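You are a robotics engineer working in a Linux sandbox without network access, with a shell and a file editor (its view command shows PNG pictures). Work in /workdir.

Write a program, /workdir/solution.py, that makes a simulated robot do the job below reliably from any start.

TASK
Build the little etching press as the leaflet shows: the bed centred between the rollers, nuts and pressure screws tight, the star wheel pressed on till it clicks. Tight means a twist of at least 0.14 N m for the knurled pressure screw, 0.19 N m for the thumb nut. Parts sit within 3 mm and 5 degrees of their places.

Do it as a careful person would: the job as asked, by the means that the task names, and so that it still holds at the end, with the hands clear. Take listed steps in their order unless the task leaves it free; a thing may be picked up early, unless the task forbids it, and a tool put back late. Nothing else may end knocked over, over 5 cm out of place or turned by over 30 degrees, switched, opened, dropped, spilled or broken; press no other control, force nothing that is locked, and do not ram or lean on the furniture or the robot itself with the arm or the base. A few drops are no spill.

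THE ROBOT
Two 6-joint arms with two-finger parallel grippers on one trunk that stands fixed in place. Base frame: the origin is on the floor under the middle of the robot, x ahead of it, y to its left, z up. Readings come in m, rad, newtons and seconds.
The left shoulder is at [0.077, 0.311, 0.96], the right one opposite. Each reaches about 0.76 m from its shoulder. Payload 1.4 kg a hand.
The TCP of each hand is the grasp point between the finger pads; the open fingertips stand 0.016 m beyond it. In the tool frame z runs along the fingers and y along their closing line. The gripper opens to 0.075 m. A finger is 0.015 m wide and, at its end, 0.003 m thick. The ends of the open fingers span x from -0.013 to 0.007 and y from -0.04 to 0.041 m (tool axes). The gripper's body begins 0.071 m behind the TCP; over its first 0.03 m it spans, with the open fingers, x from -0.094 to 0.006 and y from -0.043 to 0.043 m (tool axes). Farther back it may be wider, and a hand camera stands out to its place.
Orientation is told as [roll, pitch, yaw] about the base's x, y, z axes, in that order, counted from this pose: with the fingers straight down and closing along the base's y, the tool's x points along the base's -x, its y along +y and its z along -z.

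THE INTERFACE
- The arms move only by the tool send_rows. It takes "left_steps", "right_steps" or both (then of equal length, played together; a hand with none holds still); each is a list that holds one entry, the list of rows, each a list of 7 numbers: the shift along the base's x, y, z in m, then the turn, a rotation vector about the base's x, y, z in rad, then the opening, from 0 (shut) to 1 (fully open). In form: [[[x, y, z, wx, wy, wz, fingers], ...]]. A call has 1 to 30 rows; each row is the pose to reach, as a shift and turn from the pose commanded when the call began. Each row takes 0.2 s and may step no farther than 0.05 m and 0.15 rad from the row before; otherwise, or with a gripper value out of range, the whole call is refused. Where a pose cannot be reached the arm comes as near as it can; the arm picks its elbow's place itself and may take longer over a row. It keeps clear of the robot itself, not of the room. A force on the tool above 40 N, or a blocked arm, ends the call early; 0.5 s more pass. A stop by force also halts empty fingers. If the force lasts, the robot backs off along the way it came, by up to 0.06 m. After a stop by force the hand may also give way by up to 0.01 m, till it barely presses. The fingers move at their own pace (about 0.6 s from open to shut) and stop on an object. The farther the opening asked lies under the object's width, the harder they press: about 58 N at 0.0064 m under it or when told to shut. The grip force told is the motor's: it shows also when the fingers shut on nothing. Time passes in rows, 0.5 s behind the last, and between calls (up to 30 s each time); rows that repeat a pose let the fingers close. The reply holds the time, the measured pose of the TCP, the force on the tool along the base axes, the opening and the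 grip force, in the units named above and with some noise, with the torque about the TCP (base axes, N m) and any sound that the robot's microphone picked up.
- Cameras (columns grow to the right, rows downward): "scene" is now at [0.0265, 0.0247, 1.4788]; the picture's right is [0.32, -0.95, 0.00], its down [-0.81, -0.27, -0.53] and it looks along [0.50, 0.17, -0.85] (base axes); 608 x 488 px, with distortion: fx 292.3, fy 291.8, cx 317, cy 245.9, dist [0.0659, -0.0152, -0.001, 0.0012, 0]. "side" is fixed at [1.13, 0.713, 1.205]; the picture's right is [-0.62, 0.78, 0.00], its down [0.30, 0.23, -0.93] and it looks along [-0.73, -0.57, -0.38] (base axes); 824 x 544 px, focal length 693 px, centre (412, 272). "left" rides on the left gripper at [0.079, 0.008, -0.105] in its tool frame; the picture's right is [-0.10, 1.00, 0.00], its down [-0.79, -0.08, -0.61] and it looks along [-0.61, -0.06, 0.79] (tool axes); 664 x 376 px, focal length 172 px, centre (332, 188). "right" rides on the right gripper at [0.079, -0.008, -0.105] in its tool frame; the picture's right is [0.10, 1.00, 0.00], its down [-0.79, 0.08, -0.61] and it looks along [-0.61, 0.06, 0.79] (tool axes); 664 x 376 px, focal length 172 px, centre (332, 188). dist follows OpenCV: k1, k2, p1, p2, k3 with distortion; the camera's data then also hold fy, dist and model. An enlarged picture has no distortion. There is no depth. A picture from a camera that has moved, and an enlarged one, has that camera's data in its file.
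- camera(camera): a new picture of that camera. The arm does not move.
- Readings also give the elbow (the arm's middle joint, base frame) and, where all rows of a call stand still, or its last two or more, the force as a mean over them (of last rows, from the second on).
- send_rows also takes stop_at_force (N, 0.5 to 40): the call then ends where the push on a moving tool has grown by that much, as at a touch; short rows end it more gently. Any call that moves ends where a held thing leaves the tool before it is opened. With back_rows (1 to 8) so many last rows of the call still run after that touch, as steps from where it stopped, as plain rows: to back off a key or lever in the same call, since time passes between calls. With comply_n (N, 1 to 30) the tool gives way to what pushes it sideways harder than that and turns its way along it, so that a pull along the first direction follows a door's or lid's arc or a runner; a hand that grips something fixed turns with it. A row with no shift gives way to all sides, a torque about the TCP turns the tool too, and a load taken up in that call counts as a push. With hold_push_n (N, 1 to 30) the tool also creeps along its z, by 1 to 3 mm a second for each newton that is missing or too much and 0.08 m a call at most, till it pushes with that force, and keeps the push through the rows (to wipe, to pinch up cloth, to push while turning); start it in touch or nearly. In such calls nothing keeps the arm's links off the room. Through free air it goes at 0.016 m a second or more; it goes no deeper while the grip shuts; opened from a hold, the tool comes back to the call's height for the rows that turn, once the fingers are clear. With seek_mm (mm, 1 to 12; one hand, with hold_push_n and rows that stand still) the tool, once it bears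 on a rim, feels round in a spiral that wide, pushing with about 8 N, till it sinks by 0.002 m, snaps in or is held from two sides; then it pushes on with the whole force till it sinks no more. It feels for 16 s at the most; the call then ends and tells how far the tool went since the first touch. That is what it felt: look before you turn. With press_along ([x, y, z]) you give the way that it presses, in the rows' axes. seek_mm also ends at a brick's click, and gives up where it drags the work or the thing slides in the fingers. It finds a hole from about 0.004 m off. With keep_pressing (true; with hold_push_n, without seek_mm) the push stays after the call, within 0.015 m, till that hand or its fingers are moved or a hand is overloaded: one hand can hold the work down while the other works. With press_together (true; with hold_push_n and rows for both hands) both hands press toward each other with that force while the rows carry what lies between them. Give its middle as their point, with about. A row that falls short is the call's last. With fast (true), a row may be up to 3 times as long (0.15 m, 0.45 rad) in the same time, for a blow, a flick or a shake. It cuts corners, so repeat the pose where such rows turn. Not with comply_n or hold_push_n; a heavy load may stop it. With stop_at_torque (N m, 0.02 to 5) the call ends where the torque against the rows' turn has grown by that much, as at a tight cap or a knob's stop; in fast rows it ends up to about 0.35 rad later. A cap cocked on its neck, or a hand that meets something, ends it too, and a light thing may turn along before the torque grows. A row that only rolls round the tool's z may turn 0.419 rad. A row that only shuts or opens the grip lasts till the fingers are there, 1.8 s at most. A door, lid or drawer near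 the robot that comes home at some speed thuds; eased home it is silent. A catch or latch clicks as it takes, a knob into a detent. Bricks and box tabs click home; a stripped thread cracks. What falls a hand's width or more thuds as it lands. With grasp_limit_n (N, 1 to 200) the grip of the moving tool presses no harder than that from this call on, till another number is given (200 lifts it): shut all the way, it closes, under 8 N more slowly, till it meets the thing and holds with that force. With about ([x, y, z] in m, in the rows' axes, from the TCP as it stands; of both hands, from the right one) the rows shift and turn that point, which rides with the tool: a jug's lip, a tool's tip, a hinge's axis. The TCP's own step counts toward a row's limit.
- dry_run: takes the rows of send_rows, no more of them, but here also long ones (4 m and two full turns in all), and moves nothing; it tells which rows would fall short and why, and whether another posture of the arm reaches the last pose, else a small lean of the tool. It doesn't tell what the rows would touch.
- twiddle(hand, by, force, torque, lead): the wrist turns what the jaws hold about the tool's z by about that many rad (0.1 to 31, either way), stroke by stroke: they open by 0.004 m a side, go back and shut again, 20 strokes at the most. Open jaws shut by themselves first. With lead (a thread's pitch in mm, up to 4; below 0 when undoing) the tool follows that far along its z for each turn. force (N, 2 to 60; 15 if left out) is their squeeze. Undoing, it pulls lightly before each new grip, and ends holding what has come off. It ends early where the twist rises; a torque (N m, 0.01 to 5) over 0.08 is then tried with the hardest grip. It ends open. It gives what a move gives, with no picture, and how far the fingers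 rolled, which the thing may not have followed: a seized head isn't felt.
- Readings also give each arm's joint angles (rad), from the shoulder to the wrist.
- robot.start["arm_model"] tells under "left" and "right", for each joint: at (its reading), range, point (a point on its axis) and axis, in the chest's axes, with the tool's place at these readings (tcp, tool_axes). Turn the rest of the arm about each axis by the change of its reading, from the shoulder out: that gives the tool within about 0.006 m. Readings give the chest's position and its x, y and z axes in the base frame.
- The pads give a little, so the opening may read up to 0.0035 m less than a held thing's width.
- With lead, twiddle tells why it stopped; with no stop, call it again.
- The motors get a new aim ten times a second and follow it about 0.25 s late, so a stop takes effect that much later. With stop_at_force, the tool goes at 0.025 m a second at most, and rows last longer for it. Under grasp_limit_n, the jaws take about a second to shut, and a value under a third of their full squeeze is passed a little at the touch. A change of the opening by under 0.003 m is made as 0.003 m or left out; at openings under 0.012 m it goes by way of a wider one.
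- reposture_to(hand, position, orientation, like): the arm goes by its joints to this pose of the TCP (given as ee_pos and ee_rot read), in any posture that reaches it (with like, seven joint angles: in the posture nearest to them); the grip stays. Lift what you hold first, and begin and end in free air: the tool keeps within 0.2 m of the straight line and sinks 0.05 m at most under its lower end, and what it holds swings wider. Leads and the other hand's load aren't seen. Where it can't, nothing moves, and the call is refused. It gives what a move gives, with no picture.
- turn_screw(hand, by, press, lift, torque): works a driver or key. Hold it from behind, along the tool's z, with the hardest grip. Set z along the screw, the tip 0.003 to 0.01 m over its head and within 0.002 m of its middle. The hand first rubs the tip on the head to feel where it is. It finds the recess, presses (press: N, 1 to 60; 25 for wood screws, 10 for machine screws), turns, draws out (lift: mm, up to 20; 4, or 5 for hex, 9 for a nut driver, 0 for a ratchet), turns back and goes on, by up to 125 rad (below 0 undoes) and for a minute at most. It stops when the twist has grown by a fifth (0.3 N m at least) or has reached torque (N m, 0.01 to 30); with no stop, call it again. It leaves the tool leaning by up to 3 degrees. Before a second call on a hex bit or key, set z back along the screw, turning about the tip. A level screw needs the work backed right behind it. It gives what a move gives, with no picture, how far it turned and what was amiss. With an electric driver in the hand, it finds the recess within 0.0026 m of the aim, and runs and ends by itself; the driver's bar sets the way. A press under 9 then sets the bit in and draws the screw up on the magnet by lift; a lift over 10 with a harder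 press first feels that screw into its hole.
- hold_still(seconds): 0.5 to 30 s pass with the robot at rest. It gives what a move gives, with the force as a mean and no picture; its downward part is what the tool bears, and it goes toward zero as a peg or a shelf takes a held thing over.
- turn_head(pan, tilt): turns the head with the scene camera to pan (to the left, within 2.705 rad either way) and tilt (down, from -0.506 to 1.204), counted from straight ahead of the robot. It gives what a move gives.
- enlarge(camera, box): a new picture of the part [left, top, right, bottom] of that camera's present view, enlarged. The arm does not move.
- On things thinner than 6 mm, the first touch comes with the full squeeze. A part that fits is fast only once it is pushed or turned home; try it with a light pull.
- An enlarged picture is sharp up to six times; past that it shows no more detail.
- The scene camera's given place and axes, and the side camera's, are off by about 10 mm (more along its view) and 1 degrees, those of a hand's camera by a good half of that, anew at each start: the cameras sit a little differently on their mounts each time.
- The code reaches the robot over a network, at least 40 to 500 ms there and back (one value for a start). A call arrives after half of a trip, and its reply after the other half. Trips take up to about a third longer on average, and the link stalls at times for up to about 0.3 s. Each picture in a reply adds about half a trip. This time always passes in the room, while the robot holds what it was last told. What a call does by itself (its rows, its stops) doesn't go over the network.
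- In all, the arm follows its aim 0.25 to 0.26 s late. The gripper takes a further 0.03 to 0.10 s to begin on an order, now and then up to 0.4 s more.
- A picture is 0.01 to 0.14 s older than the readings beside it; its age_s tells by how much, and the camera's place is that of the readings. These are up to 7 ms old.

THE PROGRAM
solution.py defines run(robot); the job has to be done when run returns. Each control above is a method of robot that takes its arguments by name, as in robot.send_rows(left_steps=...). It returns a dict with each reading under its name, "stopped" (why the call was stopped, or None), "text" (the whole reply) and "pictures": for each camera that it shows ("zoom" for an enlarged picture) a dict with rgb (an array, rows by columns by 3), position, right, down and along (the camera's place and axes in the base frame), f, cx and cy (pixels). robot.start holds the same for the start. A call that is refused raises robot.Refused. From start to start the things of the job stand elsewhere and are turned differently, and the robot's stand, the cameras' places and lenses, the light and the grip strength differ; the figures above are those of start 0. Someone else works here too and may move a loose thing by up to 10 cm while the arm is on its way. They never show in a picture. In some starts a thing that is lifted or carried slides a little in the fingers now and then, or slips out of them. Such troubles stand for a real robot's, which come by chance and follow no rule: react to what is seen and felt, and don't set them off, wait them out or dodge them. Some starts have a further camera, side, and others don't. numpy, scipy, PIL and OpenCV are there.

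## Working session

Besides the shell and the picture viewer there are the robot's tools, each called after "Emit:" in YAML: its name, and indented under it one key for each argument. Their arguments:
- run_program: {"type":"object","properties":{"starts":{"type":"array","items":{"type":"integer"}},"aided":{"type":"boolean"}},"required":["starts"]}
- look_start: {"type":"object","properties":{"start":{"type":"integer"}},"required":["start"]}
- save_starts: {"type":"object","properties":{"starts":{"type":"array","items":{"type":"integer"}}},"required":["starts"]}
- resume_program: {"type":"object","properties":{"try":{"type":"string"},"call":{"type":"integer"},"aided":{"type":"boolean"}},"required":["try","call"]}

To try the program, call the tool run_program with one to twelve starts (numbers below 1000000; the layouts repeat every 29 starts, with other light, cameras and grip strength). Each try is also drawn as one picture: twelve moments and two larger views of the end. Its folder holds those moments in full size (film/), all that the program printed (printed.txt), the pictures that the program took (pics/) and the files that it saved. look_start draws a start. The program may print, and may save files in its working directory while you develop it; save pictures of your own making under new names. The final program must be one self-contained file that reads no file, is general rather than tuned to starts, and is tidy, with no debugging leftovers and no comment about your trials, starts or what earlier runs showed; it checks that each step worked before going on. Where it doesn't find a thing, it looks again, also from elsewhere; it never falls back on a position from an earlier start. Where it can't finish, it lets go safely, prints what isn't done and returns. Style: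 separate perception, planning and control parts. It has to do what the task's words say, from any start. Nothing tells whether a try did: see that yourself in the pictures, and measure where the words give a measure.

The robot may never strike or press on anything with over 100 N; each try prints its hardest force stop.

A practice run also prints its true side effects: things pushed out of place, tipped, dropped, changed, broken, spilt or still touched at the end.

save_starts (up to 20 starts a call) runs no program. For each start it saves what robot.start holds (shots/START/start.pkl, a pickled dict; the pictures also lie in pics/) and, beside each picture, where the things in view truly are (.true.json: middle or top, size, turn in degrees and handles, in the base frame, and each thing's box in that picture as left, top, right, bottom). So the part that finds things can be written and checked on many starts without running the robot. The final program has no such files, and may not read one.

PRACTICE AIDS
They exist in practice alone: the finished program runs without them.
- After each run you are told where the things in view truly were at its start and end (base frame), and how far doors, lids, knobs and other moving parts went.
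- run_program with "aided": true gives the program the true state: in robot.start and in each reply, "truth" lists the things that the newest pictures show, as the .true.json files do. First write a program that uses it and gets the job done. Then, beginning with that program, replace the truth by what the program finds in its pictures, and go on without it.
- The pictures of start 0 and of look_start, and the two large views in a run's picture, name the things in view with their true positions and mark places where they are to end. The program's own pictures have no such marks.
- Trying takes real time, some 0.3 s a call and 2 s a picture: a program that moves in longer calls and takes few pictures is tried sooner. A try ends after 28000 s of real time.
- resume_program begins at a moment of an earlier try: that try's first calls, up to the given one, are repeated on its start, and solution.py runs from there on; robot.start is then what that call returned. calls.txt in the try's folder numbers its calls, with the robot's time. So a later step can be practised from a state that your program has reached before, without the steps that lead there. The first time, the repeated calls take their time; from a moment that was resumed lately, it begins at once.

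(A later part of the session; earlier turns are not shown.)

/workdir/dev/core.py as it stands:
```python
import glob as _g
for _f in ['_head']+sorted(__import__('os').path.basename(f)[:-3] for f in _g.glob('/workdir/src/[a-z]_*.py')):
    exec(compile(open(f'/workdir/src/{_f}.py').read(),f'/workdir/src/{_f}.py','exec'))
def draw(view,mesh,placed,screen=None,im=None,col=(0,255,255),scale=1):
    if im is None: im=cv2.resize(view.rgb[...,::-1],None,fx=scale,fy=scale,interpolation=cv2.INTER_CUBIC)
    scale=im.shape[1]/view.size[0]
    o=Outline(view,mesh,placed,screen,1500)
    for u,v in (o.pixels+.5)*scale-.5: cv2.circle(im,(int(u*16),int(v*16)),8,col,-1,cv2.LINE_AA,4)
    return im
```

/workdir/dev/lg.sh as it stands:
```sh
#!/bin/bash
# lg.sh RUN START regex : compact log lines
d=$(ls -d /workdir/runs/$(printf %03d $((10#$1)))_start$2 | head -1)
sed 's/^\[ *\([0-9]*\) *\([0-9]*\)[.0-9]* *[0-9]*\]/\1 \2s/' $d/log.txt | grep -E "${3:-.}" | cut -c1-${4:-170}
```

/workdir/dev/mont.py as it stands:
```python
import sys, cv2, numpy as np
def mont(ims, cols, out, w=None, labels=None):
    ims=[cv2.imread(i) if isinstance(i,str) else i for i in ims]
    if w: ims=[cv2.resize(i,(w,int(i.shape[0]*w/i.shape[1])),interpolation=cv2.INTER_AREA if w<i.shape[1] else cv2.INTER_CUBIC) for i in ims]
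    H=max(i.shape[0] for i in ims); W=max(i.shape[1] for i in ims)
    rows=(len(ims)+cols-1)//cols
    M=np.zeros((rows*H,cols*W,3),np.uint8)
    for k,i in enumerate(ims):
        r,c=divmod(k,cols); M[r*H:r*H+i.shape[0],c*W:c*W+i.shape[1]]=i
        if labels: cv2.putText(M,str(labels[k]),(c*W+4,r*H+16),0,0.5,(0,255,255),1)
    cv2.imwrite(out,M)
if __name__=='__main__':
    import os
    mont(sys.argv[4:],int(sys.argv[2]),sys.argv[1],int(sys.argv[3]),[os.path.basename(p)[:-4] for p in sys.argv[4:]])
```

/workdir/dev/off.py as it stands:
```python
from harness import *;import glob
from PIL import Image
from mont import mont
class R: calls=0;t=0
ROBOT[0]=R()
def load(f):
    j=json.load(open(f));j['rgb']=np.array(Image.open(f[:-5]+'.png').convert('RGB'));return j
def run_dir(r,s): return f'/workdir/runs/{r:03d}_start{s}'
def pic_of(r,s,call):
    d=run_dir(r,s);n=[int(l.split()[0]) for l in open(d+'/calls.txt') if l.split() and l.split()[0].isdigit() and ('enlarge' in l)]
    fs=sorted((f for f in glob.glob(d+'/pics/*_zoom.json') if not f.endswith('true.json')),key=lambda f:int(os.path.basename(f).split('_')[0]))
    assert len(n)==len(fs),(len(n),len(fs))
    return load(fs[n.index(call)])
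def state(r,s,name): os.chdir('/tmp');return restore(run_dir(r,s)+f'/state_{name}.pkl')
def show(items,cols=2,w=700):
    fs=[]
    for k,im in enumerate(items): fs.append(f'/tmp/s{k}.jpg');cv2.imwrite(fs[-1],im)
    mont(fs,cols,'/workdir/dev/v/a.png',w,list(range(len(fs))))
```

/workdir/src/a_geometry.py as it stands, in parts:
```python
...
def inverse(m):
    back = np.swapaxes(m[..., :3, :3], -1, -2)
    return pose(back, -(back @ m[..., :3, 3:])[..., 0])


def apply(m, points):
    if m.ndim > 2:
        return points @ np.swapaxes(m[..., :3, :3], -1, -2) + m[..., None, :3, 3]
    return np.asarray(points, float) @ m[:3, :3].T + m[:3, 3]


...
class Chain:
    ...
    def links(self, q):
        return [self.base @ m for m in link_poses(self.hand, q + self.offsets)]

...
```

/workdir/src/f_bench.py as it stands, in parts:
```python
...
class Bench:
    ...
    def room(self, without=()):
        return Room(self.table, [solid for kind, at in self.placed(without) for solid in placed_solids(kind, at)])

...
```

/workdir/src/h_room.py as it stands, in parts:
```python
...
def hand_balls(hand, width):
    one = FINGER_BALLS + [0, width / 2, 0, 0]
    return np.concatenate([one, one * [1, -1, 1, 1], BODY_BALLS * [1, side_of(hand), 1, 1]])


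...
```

```bash
cd /workdir/dev; ./lg.sh 30 1 . 200 | awk '$1>=2183 && $1<=2260' | grep -vE 'colour' | cut -c1-170
```

```text
2183 3786s close 568 right pressure screw 0.70 n220 f425 [-1.3, -1.2, -0.2, 9.4, -17.0, 0.0]
2183 3786s close 569 right bridge 0.80 n363 f425 [-1.1, -0.9, -0.1, 0.2, 1.0, -0.1]
2183 3786s height [-0.2, -0.3, -0.1]
2183 3786s DONE pressure screw [0.0, -59.0]
2183 3786s SNAPSHOT 13 call 2183
2183 3786s TRANSFER star wheel right 1.106  None tilt 30.000
2185 3791s lying 570 right star wheel 0.77 e123 f282 [568.9, -179.8, 737.6] 117.5
2186 3793s take 0.022 [-0.1, -1.1, -0.6, 1.5, -1.4, -0.7] [-0.1, 0.4, 0.6]
2187 3793s lying 571 right star wheel 0.75 e103 f259 [569.5, -180.4, 737.8] 117.4
2189 3796s take 0.000 [0.7, 0.2, 0.3, 2.1, -1.3, -1.6] [0.3, 0.6, 0.2]
2190 3796s lying 572 right star wheel 0.77 e94 f224 [569.5, -179.9, 738.7] 117.6
2193 3800s take 0.000 [0.9, -0.6, 0.9, 3.1, -1.3, 2.0] [-0.8, -1.0, 0.3]
2194 3801s width 0.025 [-1.2, 0.0, 0.2]
2195 3804s lifted [5.9, 0.8, 3.8, -2.5, 17.0, -0.7] [-0.3, 0.6, -3.0] [0.0, -0.04, -0.03] [0.9, 10.81, 1.28, 4.99, -0.81, -0.8]
2196 3804s close 573 right star wheel 0.84 n341 f265 [-1.3, 0.3, 0.7, 2.6, 6.3, -22.7]
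2196 3804s bring ease 1.000
2201 3820s brace [0.7, 69.9, 42.8] [1.5, 5.0, -0.9] [0.15, -0.93, -0.34]
2202 3820s track 574 right 0.69 n571 f186 innov [-2.5, -0.3, -0.0, -2.1, 0.5, 1.7] resid [-1.3, -0.0, -0.4, -1.6, 0.6, 1.4]
2203 3820s close 575 right star wheel 0.72 n372 f297 [-0.2, -0.2, -0.2, -18.2, -0.2, -60.3]
2203 3820s close 576 right long drive roller 0.76 n49 f297 [3.9, -0.4, -2.5, 11.8, 0.6, -9.9]
2203 3820s line [0.2, -1.0, 5.5, -18.0, -15.5, -83.3]
2209 3830s   -> [-1.4, -3.5, 1.5, 2.2, 7.5, -73.5]
2210 3830s close 577 right star wheel 0.69 n367 f295 [0.2, 0.0, 0.0, 3.8, 7.3, -12.0]
2210 3830s close 578 right long drive roller 0.66 n40 f295 [-0.7, -0.4, -4.6, -7.1, 0.6, 5.0]
2210 3830s line [-1.0, 0.8, 1.2, -3.2, 13.7, -85.5]
2215 3836s   -> [-0.7, -3.1, 1.1, 0.7, 3.6, -142.9]
2216 3836s close 579 right star wheel 0.73 n370 f296 [0.1, -0.1, -0.1, 1.1, 0.1, -2.8]
2216 3836s close 580 right long drive roller 0.67 n54 f296 [-0.9, 2.6, -4.8, -19.2, -0.1, 6.1]
2216 3836s line [-0.1, 0.4, 3.6, 1.1, 4.6, -145.7]
2221 3843s   -> [0.1, -1.1, 1.1, -8.8, 6.2, -139.1]
2222 3843s close 581 right star wheel 0.71 n368 f296 [0.0, 0.0, 0.0, 0.1, 0.4, -0.4]
2222 3843s close 582 right long drive roller 0.68 n58 f296 [-0.8, 2.1, -1.3, -4.0, -0.0, 2.0]
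2222 3843s line [0.8, -0.1, 3.2, -9.1, 6.4, -139.5]
2227 3849s   -> [0.2, 0.2, -0.8, -7.4, 8.9, -150.3]
2228 3849s close 583 right star wheel 0.66 n360 f296 [0.0, -0.2, 0.1, -4.2, 1.2, 0.8]
2228 3849s close 584 right long drive roller 0.70 n41 f296 [0.9, -0.4, -0.4, -2.0, 0.0, -0.2]
2228 3849s line [-0.6, 0.4, -1.1, -10.2, 5.6, -149.5]
2233 3856s   -> [0.2, 0.2, -0.9, -13.1, 5.8, -146.7]
2234 3856s TRUTH before [([0.526, -0.044, 0.799], -180.0, 89)] F [-2.0, 0.4, -0.6] M [-0.02, 0.0, 0.0] w 0.0249 60.100
2235 3858s enter 0 [3.9, 0.0, 20.3, -11.3, -6.6, -153.3] [-3.2, -4.4, 0.9]
2236 3859s enter 3 [3.3, 0.9, 19.6, -11.2, -3.5, -150.6] [-2.2, -6.5, 0.3]
2237 3859s close 585 right star wheel 0.70 n360 f295 [-0.0, 0.1, -0.0, 1.7, 1.1, -0.5]
2237 3859s close 586 right long drive roller 0.62 n50 f295 [-3.4, 0.4, 0.1, 0.6, 0.1, 6.7]
2237 3859s seen [6.1, 0.9, 20.1, -11.5, -1.5, -151.1]
2238 3859s TRUTH entered [([0.529, -0.043, 0.8], 180.0, 90)] F [-2.2, -6.5, 0.3] M [0.02, 0.01, 0.13] w 0.0249 60.100
2240 3861s close 587 right star wheel 0.64 n370 f295 [0.0, -0.1, 0.0, -3.1, 0.5, 0.3]
2240 3861s close 588 right long drive roller 0.64 n45 f295 [4.6, 1.9, 1.1, -1.6, -0.9, -1.2]
2240 3861s line [1.5, -0.7, 2.9, -15.2, 1.6, -150.8]
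2241 3863s   -> [0.3, -0.1, -0.4, -11.6, 3.9, -162.8]
2242 3863s close 589 right star wheel 0.67 n362 f295 [0.0, 0.1, 0.0, 1.1, -1.4, 0.8]
2242 3863s close 590 right long drive roller 0.71 n31 f295 [-1.4, 2.7, 0.1, 0.9, -0.1, 1.4]
2242 3863s line [1.4, -0.1, 2.4, -9.9, 4.3, -162.0]
2247 3870s   -> [1.3, -0.1, 1.8, -6.4, 4.1, -165.7]
2248 3870s TRUTH before [([0.528, -0.043, 0.8], 180.0, 90)] F [-2.1, -3.8, 0.7] M [-0.24, -0.11, 0.02] w 0.0249 60.000
2249 3871s enter 0 [3.8, -0.3, 23.8, -5.8, -1.8, -169.2] [-5.1, -8.2, 2.9]
2250 3873s enter 3 [3.1, -0.2, 23.1, -5.4, 1.7, -168.7] [-5.9, -11.1, 3.6]
2251 3873s close 591 right star wheel 0.67 n360 f295 [-0.2, 0.0, 0.1, -11.0, -1.2, 5.0]
2251 3873s close 592 right long drive roller 0.67 n36 f295 [1.6, 2.2, 1.7, 4.3, -0.4, 0.1]
2251 3873s seen [1.5, -1.8, 25.4, -8.9, -8.8, -163.7]
2252 3873s TRUTH entered [([0.53, -0.042, 0.801], 179.0, 90)] F [-5.9, -11.1, 3.6] M [-0.32, 0.01, -0.03] w 0.0249 59.600
2254 3875s close 593 right star wheel 0.66 n364 f294 [0.2, 0.0, -0.1, 13.0, 1.3, -5.4]
2254 3875s close 594 right long drive roller 0.70 n51 f294 [0.9, 1.6, -0.8, 4.4, 0.1, -2.9]
2254 3875s line [1.0, -0.3, 5.6, -4.9, 5.5, -165.6]
2260 3886s   -> [1.9, 0.7, 3.6, -9.8, -5.6, 8.3]
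```

```bash
cd /workdir/dev; for s in 0 1 8 3 13 17; do echo "== $s"; ./lg.sh 30 $s 'TRUTH (above|pressed|released)|first turn| dip [0-9]| seen | down |MISHAP|DONE (thumb|pressure)' 150 | sed 's/ F \[.*//' | grep -vE 'tight|in sight' | head -42; done | cut -c1-120
```

```text
== 0
147 227s MISHAP the long drive roller does not go in
160 250s down [-1.7, -0.8, -0.2, 3.2, -8.8, 1.8] [-0.9, 1.6, -1.3]
361 566s down [-4.4, 0.1, 1.1, 8.7, -12.9, 3.4] [-3.1, 0.6, 3.2]
412 638s TRUTH above [([0.46, 0.196, 0.923], -41.0, 2)]
413 640s dip 0 [-0.3, -0.1, 5.7, -16.4, 13.7, 55.5] [0.3, 1.0, -0.3]
414 640s seen [-0.9, -0.0, 6.0, -19.1, 18.3, 55.5]
415 640s TRUTH pressed [([0.46, 0.196, 0.918], -41.0, 2)]
416 645s first turn 97.005 [-3.2, 3.0, 7.8, 7.6, 48.7, -1636.3] [-2.8, 0.7, 2.2]
420 649s TRUTH released []
424 658s MISHAP the stand is not where it was
435 674s MISHAP the stand is not where it was
446 690s MISHAP the stand is not where it was
457 706s MISHAP the stand is not where it was
468 722s MISHAP the stand is not where it was
479 738s MISHAP the stand is not where it was
490 754s MISHAP the stand is not where it was
501 770s MISHAP the stand is not where it was
== 1
313 411s TRUTH above [([0.57, 0.117, 0.921], -50.0, 1)]
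314 413s dip 0 [-0.2, 0.5, 5.8, 0.5, 1.4, -0.3] [-2.6, 1.1, 2.1]
315 413s seen [-2.0, 0.1, 5.7, 4.5, 6.1, -0.2]
316 413s TRUTH pressed [([0.57, 0.118, 0.915], -50.0, 0)]
317 417s first turn 73.458 [-1.7, 1.3, 4.8, 8.3, 4.4, -1282.6] [-5.2, 1.3, 1.7]
321 420s TRUTH released [([0.57, 0.118, 0.915], -123.0, 0)]
499 760s DONE thumb nut [44.0, 59.0]
513 784s MISHAP the stand is not where it was
538 814s TRUTH above [([0.568, 0.002, 0.92], -79.0, 1)]
539 816s dip 0 [0.1, -1.1, 6.6, 3.2, 6.7, -4.7] [-0.6, 0.0, 0.7]
540 816s seen [-0.6, -0.5, 6.5, -2.7, 4.4, -4.6]
541 816s TRUTH pressed [([0.568, 0.001, 0.915], -80.0, 0)]
542 818s first turn 28.556 [-1.7, 0.3, 6.2, -5.0, 9.7, -503.3] [-3.5, -3.3, 0.8]
546 822s TRUTH released [([0.568, 0.001, 0.915], -109.0, 0)]
698 1100s DONE thumb nut [44.0, -59.0]
723 1133s TRUTH above [([0.479, 0.002, 0.921], 139.0, 2)]
724 1135s dip 0 [-0.3, 0.3, 6.0, 2.0, 8.0, -43.0] [-1.1, -0.9, 0.2]
725 1135s seen [0.5, 0.1, 6.4, -5.0, 20.1, -43.1]
726 1135s TRUTH pressed [([0.48, 0.001, 0.915], 139.0, 0)]
727 1138s first turn 30.913 [0.3, -0.6, 6.3, -5.1, 19.8, -577.1] [-1.3, -2.2, 2.0]
731 1141s TRUTH released [([0.48, 0.001, 0.915], 108.0, 0)]
806 1296s DONE thumb nut [-44.0, -59.0]
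829 1326s TRUTH above [([0.481, 0.12, 0.921], -50.0, 1)]
830 1328s dip 0 [-0.3, -0.3, 6.0, 6.7, 8.8, 5.2] [-2.0, -1.8, 0.0]
831 1328s seen [-0.8, -0.1, 6.4, 4.9, -1.1, 6.0]
832 1328s TRUTH pressed [([0.481, 0.119, 0.915], -50.0, 0)]
833 1330s first turn 9.638 [-1.5, 0.3, 6.4, 0.2, 3.5, -157.6] [-2.7, -3.2, -0.2]
837 1334s TRUTH released [([0.481, 0.119, 0.915], -60.0, 0)]
1150 1972s DONE thumb nut [-44.0, 59.0]
1179 2013s TRUTH above [([0.523, 0.12, 0.936], -35.0, 4)]
1180 2014s dip 0 [0.1, 0.3, 20.2, 11.6, -5.7, -1.0] [-0.4, 0.5, 1.3]
1181 2016s dip 1.500 [-1.3, -0.9, 15.6, 5.7, -0.2, 1.2] [0.6, 0.2, 2.0]
1182 2017s dip 3 [-1.3, -1.1, 15.2, 3.6, 3.2, -0.0] [-2.7, -2.8, 2.5]
1183 2018s down [-0.5, 1.6, 11.1, 5.5, -4.4, 2.1] [0.0, -0.4, 2.1]
1184 2018s seen [0.2, 0.7, 15.9, -0.9, -3.3, 2.1]
1185 2018s TRUTH pressed [([0.524, 0.12, 0.922], -35.0, 6)]
1188 2021s TRUTH above [([0.524, 0.119, 0.933], -35.0, 3)]
1189 2023s dip 0 [0.9, -0.7, 17.3, 23.0, -24.1, -0.9] [0.1, -0.3, 0.6]
1190 2024s dip 1.500 [-1.6, -0.2, 15.2, 16.7, -16.3, 4.0] [-3.3, -2.7, 0.5]
1191 2026s dip 3 [-0.8, -0.8, 14.8, 15.7, -17.1, 0.4] [-1.7, -1.8, 3.5]
1192 2027s down [-0.2, 0.3, 6.6, -4.0, 5.5, 2.2] [-0.9, -1.4, -0.5]
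1193 2027s seen [-0.1, -0.3, 9.0, -12.8, 2.0, 2.2]
== 8
81 116s down [-0.2, -2.3, 0.6, 7.1, 4.7, -5.8] [0.2, -0.4, -0.2]
303 455s MISHAP the bridge is not where it was
371 555s TRUTH above [([0.541, -0.09, 0.921], -89.0, 1)]
372 557s dip 0 [-0.2, 0.4, 7.2, -7.5, 5.2, 33.1] [-1.7, -0.6, 0.5]
373 558s dip 1.500 [-0.5, 0.7, 6.9, -9.1, 8.0, 25.8] [-3.5, -1.8, 1.0]
374 558s seen [-0.0, 1.5, 7.1, -9.6, 5.9, 25.9]
375 558s TRUTH pressed [([0.54, -0.091, 0.918], -89.0, 0)]
376 561s first turn 37.521 [0.1, 1.7, 5.3, -4.9, 13.5, -630.1] [-2.8, -2.6, -0.8]
380 565s TRUTH released [([0.541, -0.092, 0.915], -130.0, 0)]
461 741s DONE thumb nut [44.0, -59.0]
484 775s TRUTH above [([0.543, 0.024, 0.919], -52.0, 0)]
485 777s dip 0 [0.0, -0.5, 9.3, 10.9, -0.2, -24.4] [0.6, 0.8, 0.5]
486 779s dip 1.500 [-0.5, 0.7, 7.6, 12.2, -0.1, -21.9] [-0.3, -1.7, 3.4]
487 780s dip 3 [-0.4, 0.3, 7.4, 10.8, -0.2, -21.4] [-1.8, -0.4, 3.2]
488 780s seen [-0.3, -0.7, 7.3, 14.0, 3.7, -33.8]
489 780s TRUTH pressed [([0.543, 0.025, 0.918], -52.0, 1)]
490 783s first turn 13.830 [-1.2, -2.1, 7.6, 10.6, 9.5, -275.8] [-3.6, -2.2, 1.2]
494 786s TRUTH released []
499 799s MISHAP the thumb nut is not on its thread
580 1017s TRUTH above [([0.543, 0.027, 0.921], -89.0, 1)]
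581 1019s dip 0 [0.1, -0.2, 10.3, 7.6, 13.1, -15.7] [-0.3, -0.1, 1.1]
582 1020s dip 1.500 [-1.4, -0.9, 6.4, 3.1, 17.9, -13.2] [-0.2, -0.7, 2.9]
583 1020s seen [-0.7, 1.4, 8.2, -3.2, 4.5, -4.8]
584 1020s TRUTH pressed [([0.542, 0.026, 0.918], -89.0, 1)]
595 1033s TRUTH above [([0.543, 0.024, 0.922], -91.0, 1)]
596 1035s dip 0 [0.6, -0.6, 11.6, 6.0, 4.5, -31.2] [-0.8, -0.9, 0.2]
597 1036s dip 1.500 [-1.5, 0.2, 8.6, 2.4, 9.4, -30.0] [-0.1, 0.3, 1.6]
598 1038s dip 3 [0.3, -1.9, 8.3, 2.4, 9.3, -33.0] [-0.5, -2.0, 2.5]
599 1038s seen [2.3, -1.2, 8.4, 9.9, 8.5, -28.5]
600 1038s TRUTH pressed [([0.542, 0.024, 0.918], -91.0, 1)]
605 1044s TRUTH above [([0.54, 0.025, 0.92], -89.0, 1)]
606 1045s dip 0 [-0.3, -0.1, 12.0, -14.2, 19.1, 6.4] [-1.4, -0.8, -0.5]
607 1047s dip 1.500 [-1.5, -0.6, 9.3, -15.9, 21.9, 9.0] [-0.1, 1.0, 2.3]
608 1049s dip 3 [-1.5, -0.8, 9.1, -18.0, 21.8, 8.7] [-2.1, -2.6, 2.3]
609 1049s seen [-1.7, -1.1, 8.9, -13.2, 13.5, 7.0]
610 1049s TRUTH pressed [([0.54, 0.024, 0.918], -89.0, 1)]
619 1059s TRUTH above [([0.542, 0.025, 0.918], -91.0, 1)]
620 1061s dip 0 [0.9, 1.0, 10.3, 18.6, -6.9, -22.7] [-1.8, -1.0, -0.2]
621 1063s dip 1.500 [0.9, 0.8, 9.9, 17.1, -5.0, -22.2] [-2.1, -1.3, 1.1]
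622 1064s dip 3 [1.0, 0.6, 9.7, 16.4, -4.0, -23.0] [-1.6, -1.7, 2.5]
623 1064s seen [0.5, 0.5, 9.4, 15.6, -3.7, -20.7]
624 1064s TRUTH pressed [([0.543, 0.026, 0.918], -91.0, 1)]
== 3
68 83s MISHAP the long drive roller is not where it was
80 95s MISHAP the long drive roller is not where it was
92 108s MISHAP the long drive roller is not where it was
104 121s MISHAP the long drive roller is not where it was
116 134s MISHAP the long drive roller is not where it was
128 147s MISHAP the long drive roller is not where it was
140 160s MISHAP the long drive roller is not where it was
152 172s MISHAP the long drive roller is not where it was
== 13
246 299s MISHAP the bridge is not where it was
264 319s MISHAP the bridge is not where it was
374 454s MISHAP the bridge does not go in
459 560s MISHAP the bridge does not go in
537 656s MISHAP the bridge does not go in
624 764s MISHAP the bridge does not go in
697 855s MISHAP the bridge does not go in
708 869s MISHAP the stand is not where it was
== 17
227 316s MISHAP the bearing block is not where it was
294 412s down [-4.7, -1.0, 0.8, 3.8, -16.9, 4.5] [-1.8, -0.9, 3.2]
387 535s MISHAP the bridge does not go in
480 655s MISHAP the bridge does not go in
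568 771s MISHAP the bridge does not go in
650 881s MISHAP the bridge does not go in
713 965s MISHAP the bridge does not go in
806 1089s MISHAP the bridge does not go in
910 1225s MISHAP the bridge does not go in
988 1328s MISHAP the bridge does not go in
```

```bash
cd /workdir/dev; ./lg.sh 30 0 . 170 | awk '$1>=392 && $1<=416' | grep -v colour; ./lg.sh 30 8 . 170 | awk '$1>=470 && $1<=490' | grep -v colour; cat ovm.py
```

```text
392 610s track 153 left 0.78 n243 f227 innov [0.6, -0.2, 0.1, -0.5, -1.6, -0.4] resid [0.5, -0.2, 0.1, -0.5, -1.3, -0.3]
393 610s close 154 left bridge 0.80 n424 f443 [-0.2, 0.5, -0.5, -3.8, -0.1, -4.1]
393 610s seated [-0.2, 0.5, -0.5, -3.8, -0.1, -4.1]
393 610s DONE bridge [0.0, -59.0]
393 610s SNAPSHOT 7 call 393
393 610s TRANSFER thumb nut left 1.137  None tilt 25.000
395 616s lying 155 left thumb nut 0.81 e64 f655 [377.8, -85.4, 739.3] 0.0
396 618s take 0.022 [-2.0, 0.3, -1.0, -0.7, -3.9, -1.0] [0.4, 0.0, 0.7]
397 618s lying 156 left thumb nut 0.78 e66 f647 [378.5, -84.8, 739.8] 0.0
399 622s take 0.000 [-0.2, 0.3, -0.9, -0.7, -0.1, 2.0] [-0.1, -0.2, -0.6]
400 622s lying 157 left thumb nut 0.80 e74 f653 [377.9, -84.9, 740.2] 0.0
400 622s take 0.000 [-0.5, 0.5, -0.3, -0.7, -0.1, 2.0] [-0.1, -0.2, -0.6]
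401 624s width 0.024 [-0.4, 1.3, -0.5]
402 627s lifted [3.7, 1.0, 2.1, -5.4, 7.8, 2.3] [0.2, 0.2, -1.1] [-0.03, -0.01, 0.0] [1.36, 4.1, 5.2, 0.68, 1.39, 1.1]
403 627s close 158 left thumb nut 0.75 n217 f820 [1.7, -0.6, -0.7, -7.6, -6.9, -10.7]
403 627s bring ease 1.000
405 631s track 159 left 0.69 n227 f276 innov [0.5, -0.2, -0.4, -0.1, -2.5, -0.0] resid [0.4, -0.2, -0.3, -0.2, -2.1, -0.1]
406 631s close 160 left thumb nut 0.77 n204 f768 [0.3, -0.2, -0.2, -0.5, -2.9, 0.5]
406 631s close 161 left stand 0.80 n62 f768 [-0.1, 0.1, 0.6, -0.5, 0.2, -0.1]
406 631s line [2.9, 4.3, 1.8, 0.5, 2.4, 7.2]
409 637s   -> [0.1, -0.3, 0.1, -19.9, 0.0, 33.7]
410 637s close 162 left thumb nut 0.75 n215 f821 [0.0, 0.0, -0.0, 0.3, -0.1, -7.9]
410 637s close 163 left stand 0.82 n39 f821 [0.3, -0.4, 1.3, -0.6, -0.1, -0.1]
410 637s line [-0.2, 0.1, -1.2, -18.9, 0.1, 33.8]
411 638s   -> [0.3, 0.1, -1.1, -22.8, -2.4, 54.9]
412 638s TRUTH above [([0.46, 0.196, 0.923], -41.0, 2)] F [1.3, -0.5, 0.8] M [0.0, 0.05, -0.04] w 0.0240 57.800
413 640s dip 0 [-0.3, -0.1, 5.7, -16.4, 13.7, 55.5] [0.3, 1.0, -0.3]
414 640s close 164 left thumb nut 0.74 n242 f908 [-0.7, 0.3, 0.4, -1.0, 5.3, -1.4]
414 640s close 165 left stand 0.80 n14 f908 [-0.1, -0.1, 0.0, -0.1, 0.0, -0.0]
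414 640s seen [-0.9, -0.0, 6.0, -19.1, 18.3, 55.5]
415 640s TRUTH pressed [([0.46, 0.196, 0.918], -41.0, 2)] F [0.3, 1.0, -0.3] M [0.01, 0.02, 0.01] w 0.0240 57.500
416 645s first turn 97.005 [-3.2, 3.0, 7.8, 7.6, 48.7, -1636.3] [-2.8, 0.7, 2.2]
470 756s take 0.000 [0.4, 0.5, 0.3, -11.3, 1.6, -7.4] [-1.7, 0.0, -0.3]
471 758s width 0.025 [0.8, 0.1, 0.5]
472 760s lifted [0.3, 0.5, -0.2, -0.5, 6.6, 3.5] [0.2, 0.8, -1.6] [0.0, 0.0, 0.01] [1.63, -1.28, -3.58, 11.29, 2.9, 2.1]
473 760s close 162 right thumb nut 0.88 n298 f1034 [1.0, -0.1, -0.0, -11.8, -1.8, 2.3]
473 760s bring ease 0.926
475 765s track 163 right 0.74 n210 f172 innov [0.2, -0.6, 0.2, -0.5, -0.9, -3.0] resid [0.2, -0.5, 0.2, -0.3, -0.8, -2.7]
476 765s close 164 right thumb nut 0.84 n221 f766 [-0.7, 0.0, -0.0, 3.8, 4.4, -0.4]
476 765s close 165 right stand 0.71 n95 f766 [-1.0, -1.4, 0.1, -6.1, -1.8, -1.8]
476 765s line [-3.3, 2.8, 3.0, 3.5, 15.5, 12.8]
477 768s   -> [0.5, 0.2, -1.4, 7.2, -1.2, 0.8]
478 768s close 166 right thumb nut 0.84 n233 f805 [-0.2, -0.0, 0.0, -0.5, 0.2, 4.3]
478 768s close 167 right stand 0.51 n212 f805 [-1.4, -0.4, 0.2, 2.7, 2.8, -5.7]
478 768s line [0.9, 1.2, -1.6, 4.1, -3.8, 6.6]
483 775s   -> [-0.5, 0.4, -1.9, 13.6, -2.0, -21.4]
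484 775s TRUTH above [([0.543, 0.024, 0.919], -52.0, 0)] F [1.4, 0.5, 0.2] M [0.04, 0.03, 0.0] w 0.0245 52.400
485 777s dip 0 [0.0, -0.5, 9.3, 10.9, -0.2, -24.4] [0.6, 0.8, 0.5]
486 779s dip 1.500 [-0.5, 0.7, 7.6, 12.2, -0.1, -21.9] [-0.3, -1.7, 3.4]
487 780s dip 3 [-0.4, 0.3, 7.4, 10.8, -0.2, -21.4] [-1.8, -0.4, 3.2]
488 780s close 168 right thumb nut 0.80 n255 f881 [0.3, 0.1, 0.0, -0.1, -1.4, 4.3]
488 780s close 169 right stand 0.61 n135 f881 [1.8, 0.1, 0.2, -3.1, -5.3, 12.4]
488 780s seen [-0.3, -0.7, 7.3, 14.0, 3.7, -33.8]
489 780s TRUTH pressed [([0.543, 0.025, 0.918], -52.0, 1)] F [-1.8, -0.4, 3.2] M [0.01, -0.04, 0.02] w 0.0245 52.300
490 783s first turn 13.830 [-1.2, -2.1, 7.6, 10.6, 9.5, -275.8] [-3.6, -2.2, 1.2]
import sys,glob
from mont import mont
fs=[];lab=[]
for a in sys.argv[3:]:
    r,s,i=a.split(':');d=glob.glob(f'/workdir/runs/{int(r):03d}_start{s}')[0];fs.append(f'{d}/ov/{int(i):04d}.jpg');lab.append(a)
mont(fs,int(sys.argv[1]),'/workdir/dev/v/a.png',int(sys.argv[2]),lab)
```

```bash
cd /workdir/dev; python ovm.py 2 700 30:0:161 30:0:165 30:8:165 30:8:167 30:8:169 30:8:163
```

```text
(no output)
```

View /workdir/dev/v/a.png

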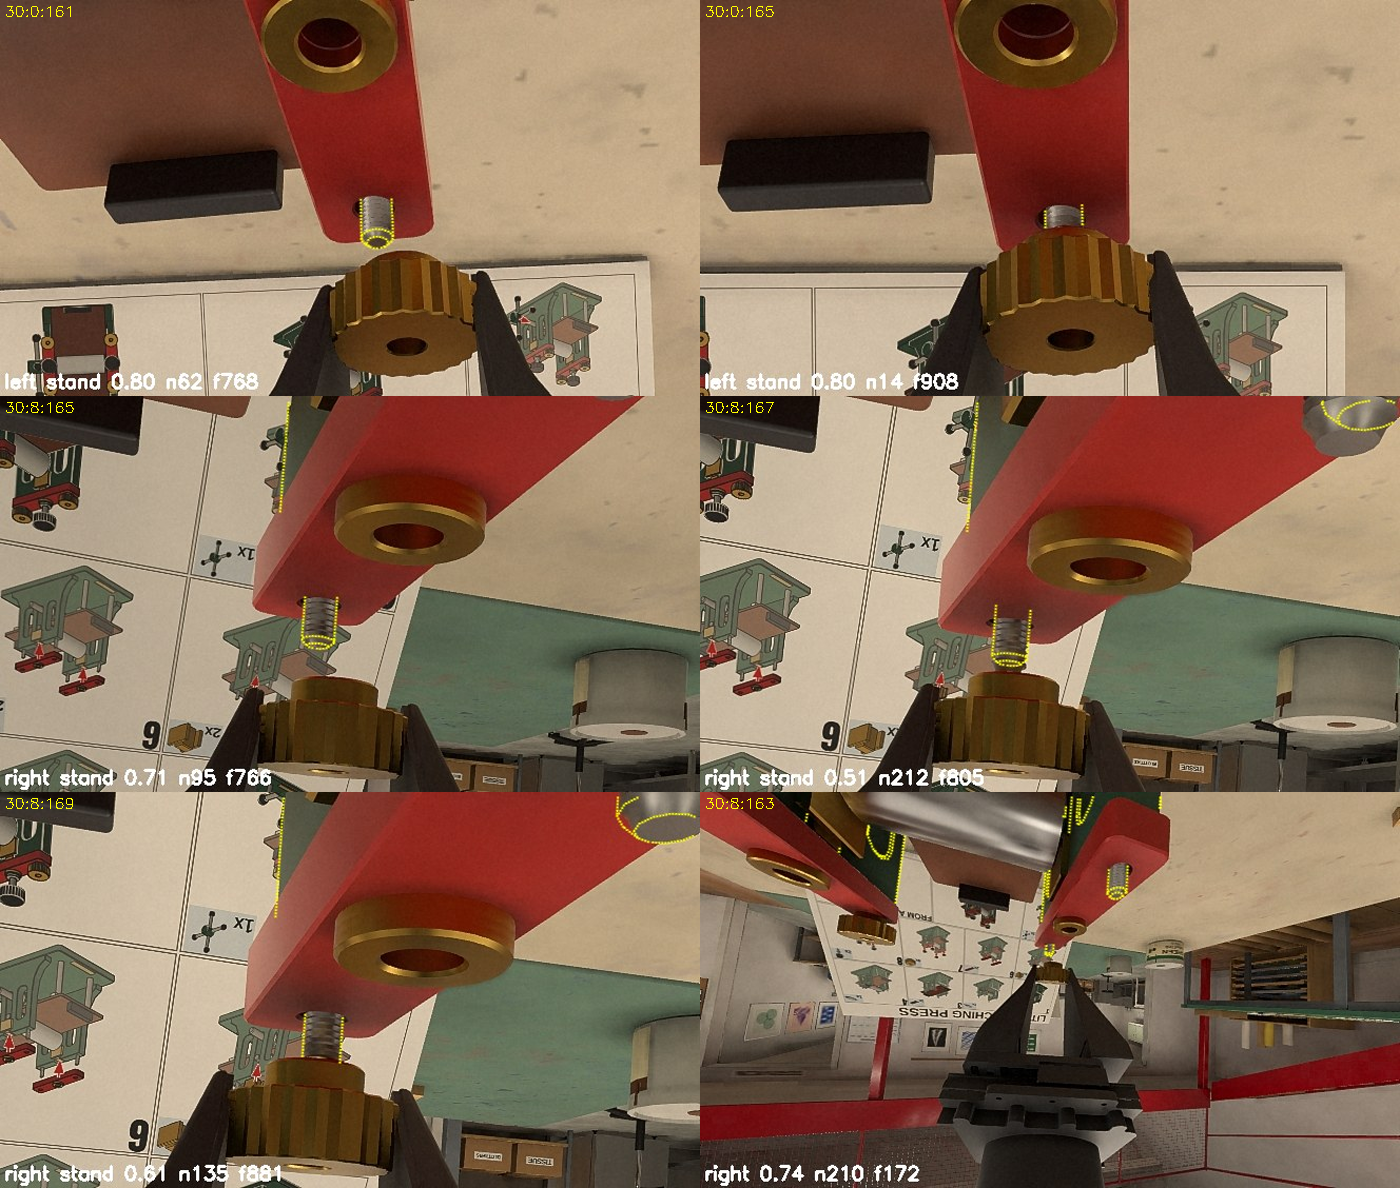

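```bash
cd /workdir/runs/030_start1; ls | grep -v state_ ; ls film | head -30; tail -5 printed.txt; ls pics | tail -4; cd ../../dev; ./lg.sh 30 0 'dip|lower|press |line|  ->|TRANSFER|bring' 150 | head -24; nproc; free -g | head -2; du -sh /workdir/runs; df -h /workdir | tail -1
```

```text
calls.txt
film
film.png
log.txt
moves.txt
ov
pics
printed.txt
solution.py
00_0s.png
01_76s.png
02_205s.png
03_398s.png
04_685s.png
05_946s.png
06_1447s.png
07_1977s.png
08_2435s.png
09_2843s.png
10_3497s.png
11_4027s.png
trouble: the stand is not in sight
trouble: the stand is not in sight
stopped: too many tries
stopped: there is no room to put the star wheel down
not done: star wheel
995_zoom.json
995_zoom.png
997_zoom.json
997_zoom.png
66 72s TRANSFER long drive roller left 0.511  None tilt 26.824
78 107s bring ease 0.571
81 112s line [-5.0, -0.4, 4.0, 10.7, 18.7, -4.1]
85 119s   -> [-0.4, -0.4, -0.7, -5.9, -8.8, -2.0]
86 119s line [-0.5, -0.6, -1.1, -4.0, -8.5, -2.1]
87 121s   -> [0.5, -0.8, -0.1, -3.2, -13.5, -0.1]
88 123s dip [-0.8, 0.4, 78.8, 17.0, 9.1, -0.1] [0.7, 0.4, -2.6]
89 124s lower 0.072 [0.0, -0.2, 72.0, -0.8, -2.1, -1.1] [-0.1, -1.3, -1.6]
90 127s lower 0.042 [-1.0, -0.9, 41.8, -0.7, 0.2, -1.5] [0.6, 0.2, -1.8]
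91 129s lower 0.009 [0.8, -0.4, 20.0, -25.8, -16.1, 12.5] [-9.8, 5.0, 11.7]
92 131s press 0 [1.1, -0.8, 20.0, -26.8, -15.9, 12.4] [-15.2, 7.1, 15.2]
93 132s press 2 [1.0, -0.5, 19.8, -25.2, -14.3, 10.1] [-14.4, 7.7, 16.1]
94 134s press 4 [0.2, -1.4, 19.5, -23.5, -14.4, 9.2] [-17.2, 9.5, 19.5]
96 137s line [-0.1, -0.5, 1.3, -25.3, -8.2, 2.4]
99 142s   -> [0.1, 0.4, -0.4, -10.7, -9.0, -3.8]
100 144s dip [-1.2, 1.1, 80.9, 2.6, 8.8, -5.3] [-0.6, -0.3, -2.7]
101 146s lower 0.072 [-0.7, -0.2, 71.3, 2.9, 4.2, -0.3] [-0.2, 0.2, -1.9]
102 148s lower 0.042 [-1.2, 0.7, 41.4, 2.5, 2.3, 0.0] [-0.4, 0.2, -1.9]
103 151s lower 0.011 [0.2, -0.9, 19.8, -30.7, -8.7, 12.4] [-8.5, 4.5, 6.9]
104 152s press 0 [-0.3, -2.9, 19.6, -32.2, -10.3, 9.6] [-13.8, 8.7, 9.3]
105 154s press 2 [1.0, -0.5, 19.4, -31.3, -10.6, 16.7] [-13.7, 7.4, 12.4]
106 155s press 4 [-0.3, -1.9, 19.1, -30.9, -8.6, 11.4] [-13.0, 6.2, 15.7]
108 159s line [-1.2, 0.1, 1.0, -41.0, -2.7, -0.8]
113 166s   -> [0.4, -2.8, -0.8, -19.2, -18.1, -11.8]
2
               total        used        free      shared  buff/cache   available
Mem:               3           0           3           0           0           3
2.4G	/workdir/runs
/dev/vda        252G  3.9G   78G   5% /
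```

```bash
cd /workdir/dev; for s in 0 1 3 8 13 17; do ./lg.sh 30 $s 'track' 150 | head -26 | awk '{printf "%s:%s ", substr($5,1,1), $6}'; echo; done; cat p4.py; cat layouts.py
```

```text
s:0.80 l:0.93 l:0.81 l:0.89 l:0.81 l:0.85 l:0.81 l:0.89 l:0.79 l:0.89 l:0.71 l:0.87 l:0.79 r:0.78 r:0.78 r:0.86 r:0.77 r:0.81 r:0.77 r:0.80 r:0.75 r:0.88 r:0.75 r:0.88 r:0.77 s:0.80 
s:0.83 l:0.85 l:0.79 l:0.85 l:0.80 l:0.85 l:0.84 l:0.83 l:0.81 l:0.89 l:0.79 l:0.86 l:0.80 r:0.88 r:0.76 r:0.90 r:0.74 r:0.87 r:0.69 r:0.82 r:0.74 r:0.84 r:0.74 r:0.79 r:0.74 s:0.82 
s:0.81 l:0.53 l:0.67 l:0.45 l:0.70 l:0.48 l:0.46 l:0.52 l:0.48 l:0.45 l:0.31 l:0.50 l:0.31 r:0.86 r:0.60 r:0.83 r:0.57 r:0.81 r:0.52 r:0.90 r:0.45 r:0.86 r:0.47 r:0.85 r:0.45 s:0.80 
s:0.79 l:0.83 l:0.78 l:0.88 l:0.76 l:0.89 l:0.63 l:0.85 l:0.70 l:0.87 l:0.79 l:0.90 l:0.71 r:0.83 r:0.77 r:0.86 r:0.78 r:0.87 r:0.78 r:0.79 r:0.81 r:0.90 r:0.79 r:0.90 r:0.78 s:0.80 
s:0.81 l:0.88 l:0.74 l:0.84 l:0.67 l:0.86 l:0.73 l:0.86 l:0.75 l:0.85 l:0.69 l:0.81 l:0.71 r:0.89 r:0.79 r:0.94 r:0.78 r:0.88 r:0.80 r:0.86 r:0.81 r:0.92 r:0.81 r:0.91 r:0.81 s:0.80 
s:0.82 l:0.87 l:0.74 l:0.87 l:0.73 l:0.89 l:0.73 l:0.80 l:0.77 l:0.88 l:0.77 l:0.88 l:0.75 r:0.91 r:0.76 r:0.90 r:0.81 r:0.87 r:0.76 r:0.85 r:0.78 r:0.84 r:0.74 r:0.85 r:0.76 s:0.81 
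from layouts import *;import time,sys
class Cal0:
    def stand(s): return s.S
def bench_of(s):
    c=Cal0();b=Bench(c)
    for k,m in layout(s):
        if k is STAND: c.S=m
        else: b.things.append(Thing(k,m))
    b.note_ground();return b
CH={h:Chain(h) for h in HANDS}
if __name__=='__main__':
  for s in map(int,sys.argv[1:]):
    b=bench_of(s);line=[]
    for g in LEAFLET:
        seats=list(g);k=g[0].kind
        while seats and b.loose(k):
            t=direct_transfer(b,CH,seats)
            if not t:
                t0=time.time();t=staging_transfer(b,CH,seats)
                if t:
                    line.append(f'{k.name[-6:]} {t.hand[0]}{"*"*t.makeshift} {t.worth:.2f} ({t.spot[0,3]:.2f},{t.spot[1,3]:.2f}) {time.time()-t0:.0f}s');t.thing.at=t.spot;t=direct_transfer(b,CH,seats)
            if t: th,seat=t.thing,t.seat
            else: th,seat=b.loose(k)[0],seats[0];line.append('FAIL '+k.name)
            th.at,th.fitted=seat.at,True;seats.remove(seat)
    print(s,' | '.join(line),flush=True)
from core import *; import json,glob
KIND={'press stand':STAND,'long drive roller':DRIVE_ROLLER,'short pressure roller':PRESSURE_ROLLER,'press bed':BED,'bearing block':BLOCK,'bridge':BRIDGE,'knurled pressure screw':SCREW,'thumb nut':NUT,'star wheel':WHEEL,'roller cradle':CRADLE,'screw holder':HOLDER}
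def from_truth(T):
    out=[];cr=[t for t in T if t['name']=='roller cradle'];sc=[t for t in T if 'pressure screw' in t['name']]
    ro=[t for t in T if t['name'].endswith(' roller')]
    for t in T:
        k=KIND.get(t['name']);x,y,z=t['centre'];a=t['yaw']*DEG
        if k is None or k is HOLDER: continue
        if k is STAND: m=flat_pose(x,y,.74,a%math.pi-math.pi/2)
        elif k.axis==1:
            a=wrap(cr[0]['yaw']*DEG+math.pi/2,math.pi) if cr else 0;m=flat_pose(x,y,z,a)@shift(*-k.middle)
        elif k is SCREW: m=flat_pose(x,y,.742,0)
        else: m=flat_pose(x,y,.74,a+math.pi/2)
        out.append((k,m))
    if len(sc)==2:
        a,b=(np.array(t['centre']) for t in sc);out.append((HOLDER,flat_pose(*(a+b)[:2]/2,.74,math.atan2(*(a-b)[1::-1]))))
    return out
def layout(s):
    T=[]
    for f in sorted(glob.glob(f'/workdir/shots/{s%29}/pics/*.true.json')):
        T+=[t for t in json.load(open(f))['things'] if not any(u['name']==t['name'] and u['centre']==t['centre'] for u in T)]
    return from_truth(T)
```

```bash
cd /workdir/dev; cat > r1.py <<'E'
from off import *
B=state(30,0,'mishap147');w=B.worker;arm=w.arms['left'];ch=arm.chain
for call in (90,91,94,103):
    l=[x for x in open(run_dir(30,0)+'/moves.txt') if x.split()[0]==str(call)][0]
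    q=np.array(l.split('q')[1].split('|')[0].split(),float)/1000
    balls=hand_balls('left',.036);L=ch.links(q);T=inverse(w.bench.stand)@L[-1]
    c=apply(L[-1],balls[:,:3]);room=w.bench.room()
    g=room.gap(c[:,None],balls[:,3:]);k=np.argsort(g)[:4]
    print(call,q,(T[:3,3]*1000).round(1),T[:3,2].round(2),T[:3,0].round(2))
    for i in k: print('   ',(balls[i]*1000).round(),(g[i]*1000).round(1),(apply(T,balls[i,:3])*1000).round())
    for kk,some in LINK_BALLS: print('   link',kk,(room.gap(apply(L[kk],some[:,:3])[:,None],some[:,3:])*1000).round(1))
E
python r1.py; ls ../runs/030_start0/film; grep -n "" ../runs/030_start0/calls.txt | sed -n 90,96p | cut -c1-150
```

```text
90 [ 0.56   0.225  2.406 -0.191  1.768 -1.126] [ -8.1  14.7 121.4] [ 0.68 -0.27 -0.68] [ 0.18  0.96 -0.2 ]
    [-82. -32. -52.  10.] 16.4 [-81. -50. 151.]
    [-82.  32. -52.  10.] 16.7 [-36. -49. 195.]
    [  1.   8. -70.   5.] 17.6 [-50.  35. 174.]
    [  1. -15. -70.   5.] 18.1 [-66.  34. 158.]
   link 2 [30. 30. 30. 30. 30.]
   link 3 [30.]
91 [ 0.557  0.309  2.446 -0.34   1.769 -1.111] [-6.5 15.1 99. ] [ 0.7  -0.28 -0.66] [ 0.17  0.96 -0.22]
    [-82.  32. -52.  10.] 2.1 [-35. -48. 174.]
    [-90.  23. -70.   5.] 10.5 [-55. -51. 182.]
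    [-90.  15. -70.   5.] 11.0 [-60. -51. 176.]
    [  1.   8. -70.   5.] 11.3 [-50.  36. 151.]
   link 2 [30. 30. 30. 30. 30.]
   link 3 [30.]
94 [ 0.56   0.31   2.445 -0.337  1.769 -1.111] [-7.3 14.1 98.5] [ 0.69 -0.28 -0.67] [ 0.17  0.96 -0.22]
    [-82.  32. -52.  10.] 0.7 [-35. -49. 174.]
    [-90.  23. -70.   5.] 10.2 [-56. -52. 181.]
    [-90.  15. -70.   5.] 11.1 [-61. -52. 176.]
    [  1.   8. -70.   5.] 12.2 [-50.  35. 150.]
   link 2 [30. 30. 30. 30. 30.]
   link 3 [30.]
103 [ 0.558  0.309  2.441 -0.327  1.771 -1.1  ] [-7.2 15.2 98.3] [ 0.69 -0.27 -0.67] [ 0.16  0.96 -0.22]
    [-82.  32. -52.  10.] 2.3 [-34. -48. 174.]
    [-90.  23. -70.   5.] 10.1 [-54. -51. 181.]
    [-90.  15. -70.   5.] 10.5 [-60. -52. 176.]
    [  1.   8. -70.   5.] 11.4 [-50.  36. 150.]
   link 2 [30. 30. 30. 30. 30.]
   link 3 [30.]
00_0s.png
01_40s.png
02_64s.png
03_107s.png
04_134s.png
05_190s.png
06_237s.png
07_332s.png
08_415s.png
09_576s.png
10_674s.png
11_776s.png
90:90 127.1 s send_rows
91:91 129.7 s send_rows
92:92 131.3 s send_rows
93:93 132.8 s send_rows
94:94 134.4 s send_rows
95:95 137.9 s send_rows
96:96 138.2 s enlarge
```

```bash
cd /workdir/runs/030_start17; ls pics | head -8; ls pics | grep -c true; cat pics/$(ls pics | grep json | tail -1) | head -c 600; echo; cd ../../dev; for s in 0 1 8 13 17; do ./lg.sh 30 $s 'seated|DONE' 100 | head -14| paste -sd' ' | sed 's/ \([0-9]* [0-9]*s\) seated/\n\1/g' | sed 's/ [0-9]* [0-9]*s DONE//' | cut -c1-100; done
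```

```text
000_left.json
000_left.png
000_right.json
000_right.png
000_scene.json
000_scene.png
000_side.json
000_side.png
0
{"position": [0.4661, 0.055, 0.9262], "right": [0.1769, 0.981, 0.0798], "down": [-0.2077, -0.0421, 0.9773], "along": [0.962, -0.1896, 0.1963], "f": 438.2, "cx": 373.9, "cy": 350.6, "age_s": 0.107}
191 297s seated [-0.3, 0.3, 0.0, -2.7, 1.0, -4.2] long drive roller [0.0, 0.0]
220 340s [0.3, -1.3, 0.6, 1.5, 0.5, -6.2] bed [0.0, 0.0]
246 385s [-0.2, 0.3, 0.6, 2.4, 0.8, 0.5] short pressure roller [0.0, 0.0]
274 428s [-0.1, -0.3, 0.3, -4.8, -17.2, -1.3] bearing block [0.0, 59.0]
309 483s [-0.1, -1.3, -0.1, -36.7, 0.8, -14.3] bearing block [0.0, -59.0]
342 534s [-0.1, -0.6, 0.9, 4.0, -5.7, -4.8] bridge [0.0, 59.0]
393 610s [-0.2, 0.5, -0.5, -3.8, -0.1, -4.1] bridge [0.0, -59.0]
101 125s seated [0.7, -0.2, -0.3, -6.5, -2.3, -5.5] long drive roller [0.0, 0.0]
137 173s [1.0, 1.4, 0.5, 2.8, -0.2, 2.8] bed [0.0, 0.0]
171 222s [-0.4, 1.7, 0.3, 2.6, 3.3, -2.2] short pressure roller [0.0, 0.0]
198 257s [0.2, -0.0, 1.6, -16.9, -5.6, 2.2] bearing block [0.0, 59.0]
225 295s [0.3, -0.8, 0.2, -3.1, 3.3, -11.8] bearing block [0.0, -59.0]
258 339s [0.2, -0.3, -0.7, 1.3, -4.4, 1.0] bridge [0.0, 59.0]
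290 380s [1.5, 0.6, -0.8, -4.5, -2.3, 3.3] bridge [0.0, -59.0]
115 169s seated [0.4, -0.9, 0.4, -2.7, -1.2, 0.0] long drive roller [0.0, 0.0]
149 224s [-0.9, -0.8, 0.7, -3.8, -2.5, -0.1] bed [0.0, 0.0]
183 279s [-0.6, 0.8, 0.3, 1.2, 1.9, -4.7] short pressure roller [0.0, 0.0]
217 332s [0.1, -0.2, 0.3, -1.3, -1.7, -6.0] bearing block [0.0, -59.0]
258 392s [1.1, 0.0, -0.6, 2.3, 2.9, 12.7] bearing block [0.0, 59.0]
294 441s [0.4, -0.2, -0.3, 3.9, -5.9, -2.9] bridge [0.0, 59.0]
344 514s None bridge [0.0, -59.0]
98 111s seated [0.3, 1.2, 1.0, -5.3, 3.1, -0.8] long drive roller [0.0, 0.0]
135 159s [-2.3, 0.1, 0.1, -7.8, -3.4, -0.2] bed [0.0, 0.0]
162 195s [-0.4, -0.7, 0.6, 6.3, 1.1, -7.1] short pressure roller [0.0, 0.0]
206 249s [0.5, 0.1, 0.0, 1.9, -15.6, 8.0] bearing block [0.0, 59.0]
238 287s [0.2, -0.3, 0.1, 7.0, 3.1, 0.7] bearing block [0.0, -59.0]
101 127s seated [0.7, 1.7, 1.3, -1.8, -1.5, 1.3] long drive roller [0.0, 0.0]
139 185s [-0.9, 1.2, 0.7, -2.3, -1.3, -5.2] bed [0.0, 0.0]
183 251s [-1.3, 1.4, -3.5, 9.8, 1.0, -2.7] short pressure roller [0.0, 0.0]
224 306s [0.7, 0.7, 0.1, -0.6, -15.2, 6.2] bearing block [0.0, 59.0]
274 375s [0.3, -0.8, -0.9, -10.9, -11.3, -21.5] bearing block [0.0, -59.0]
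```

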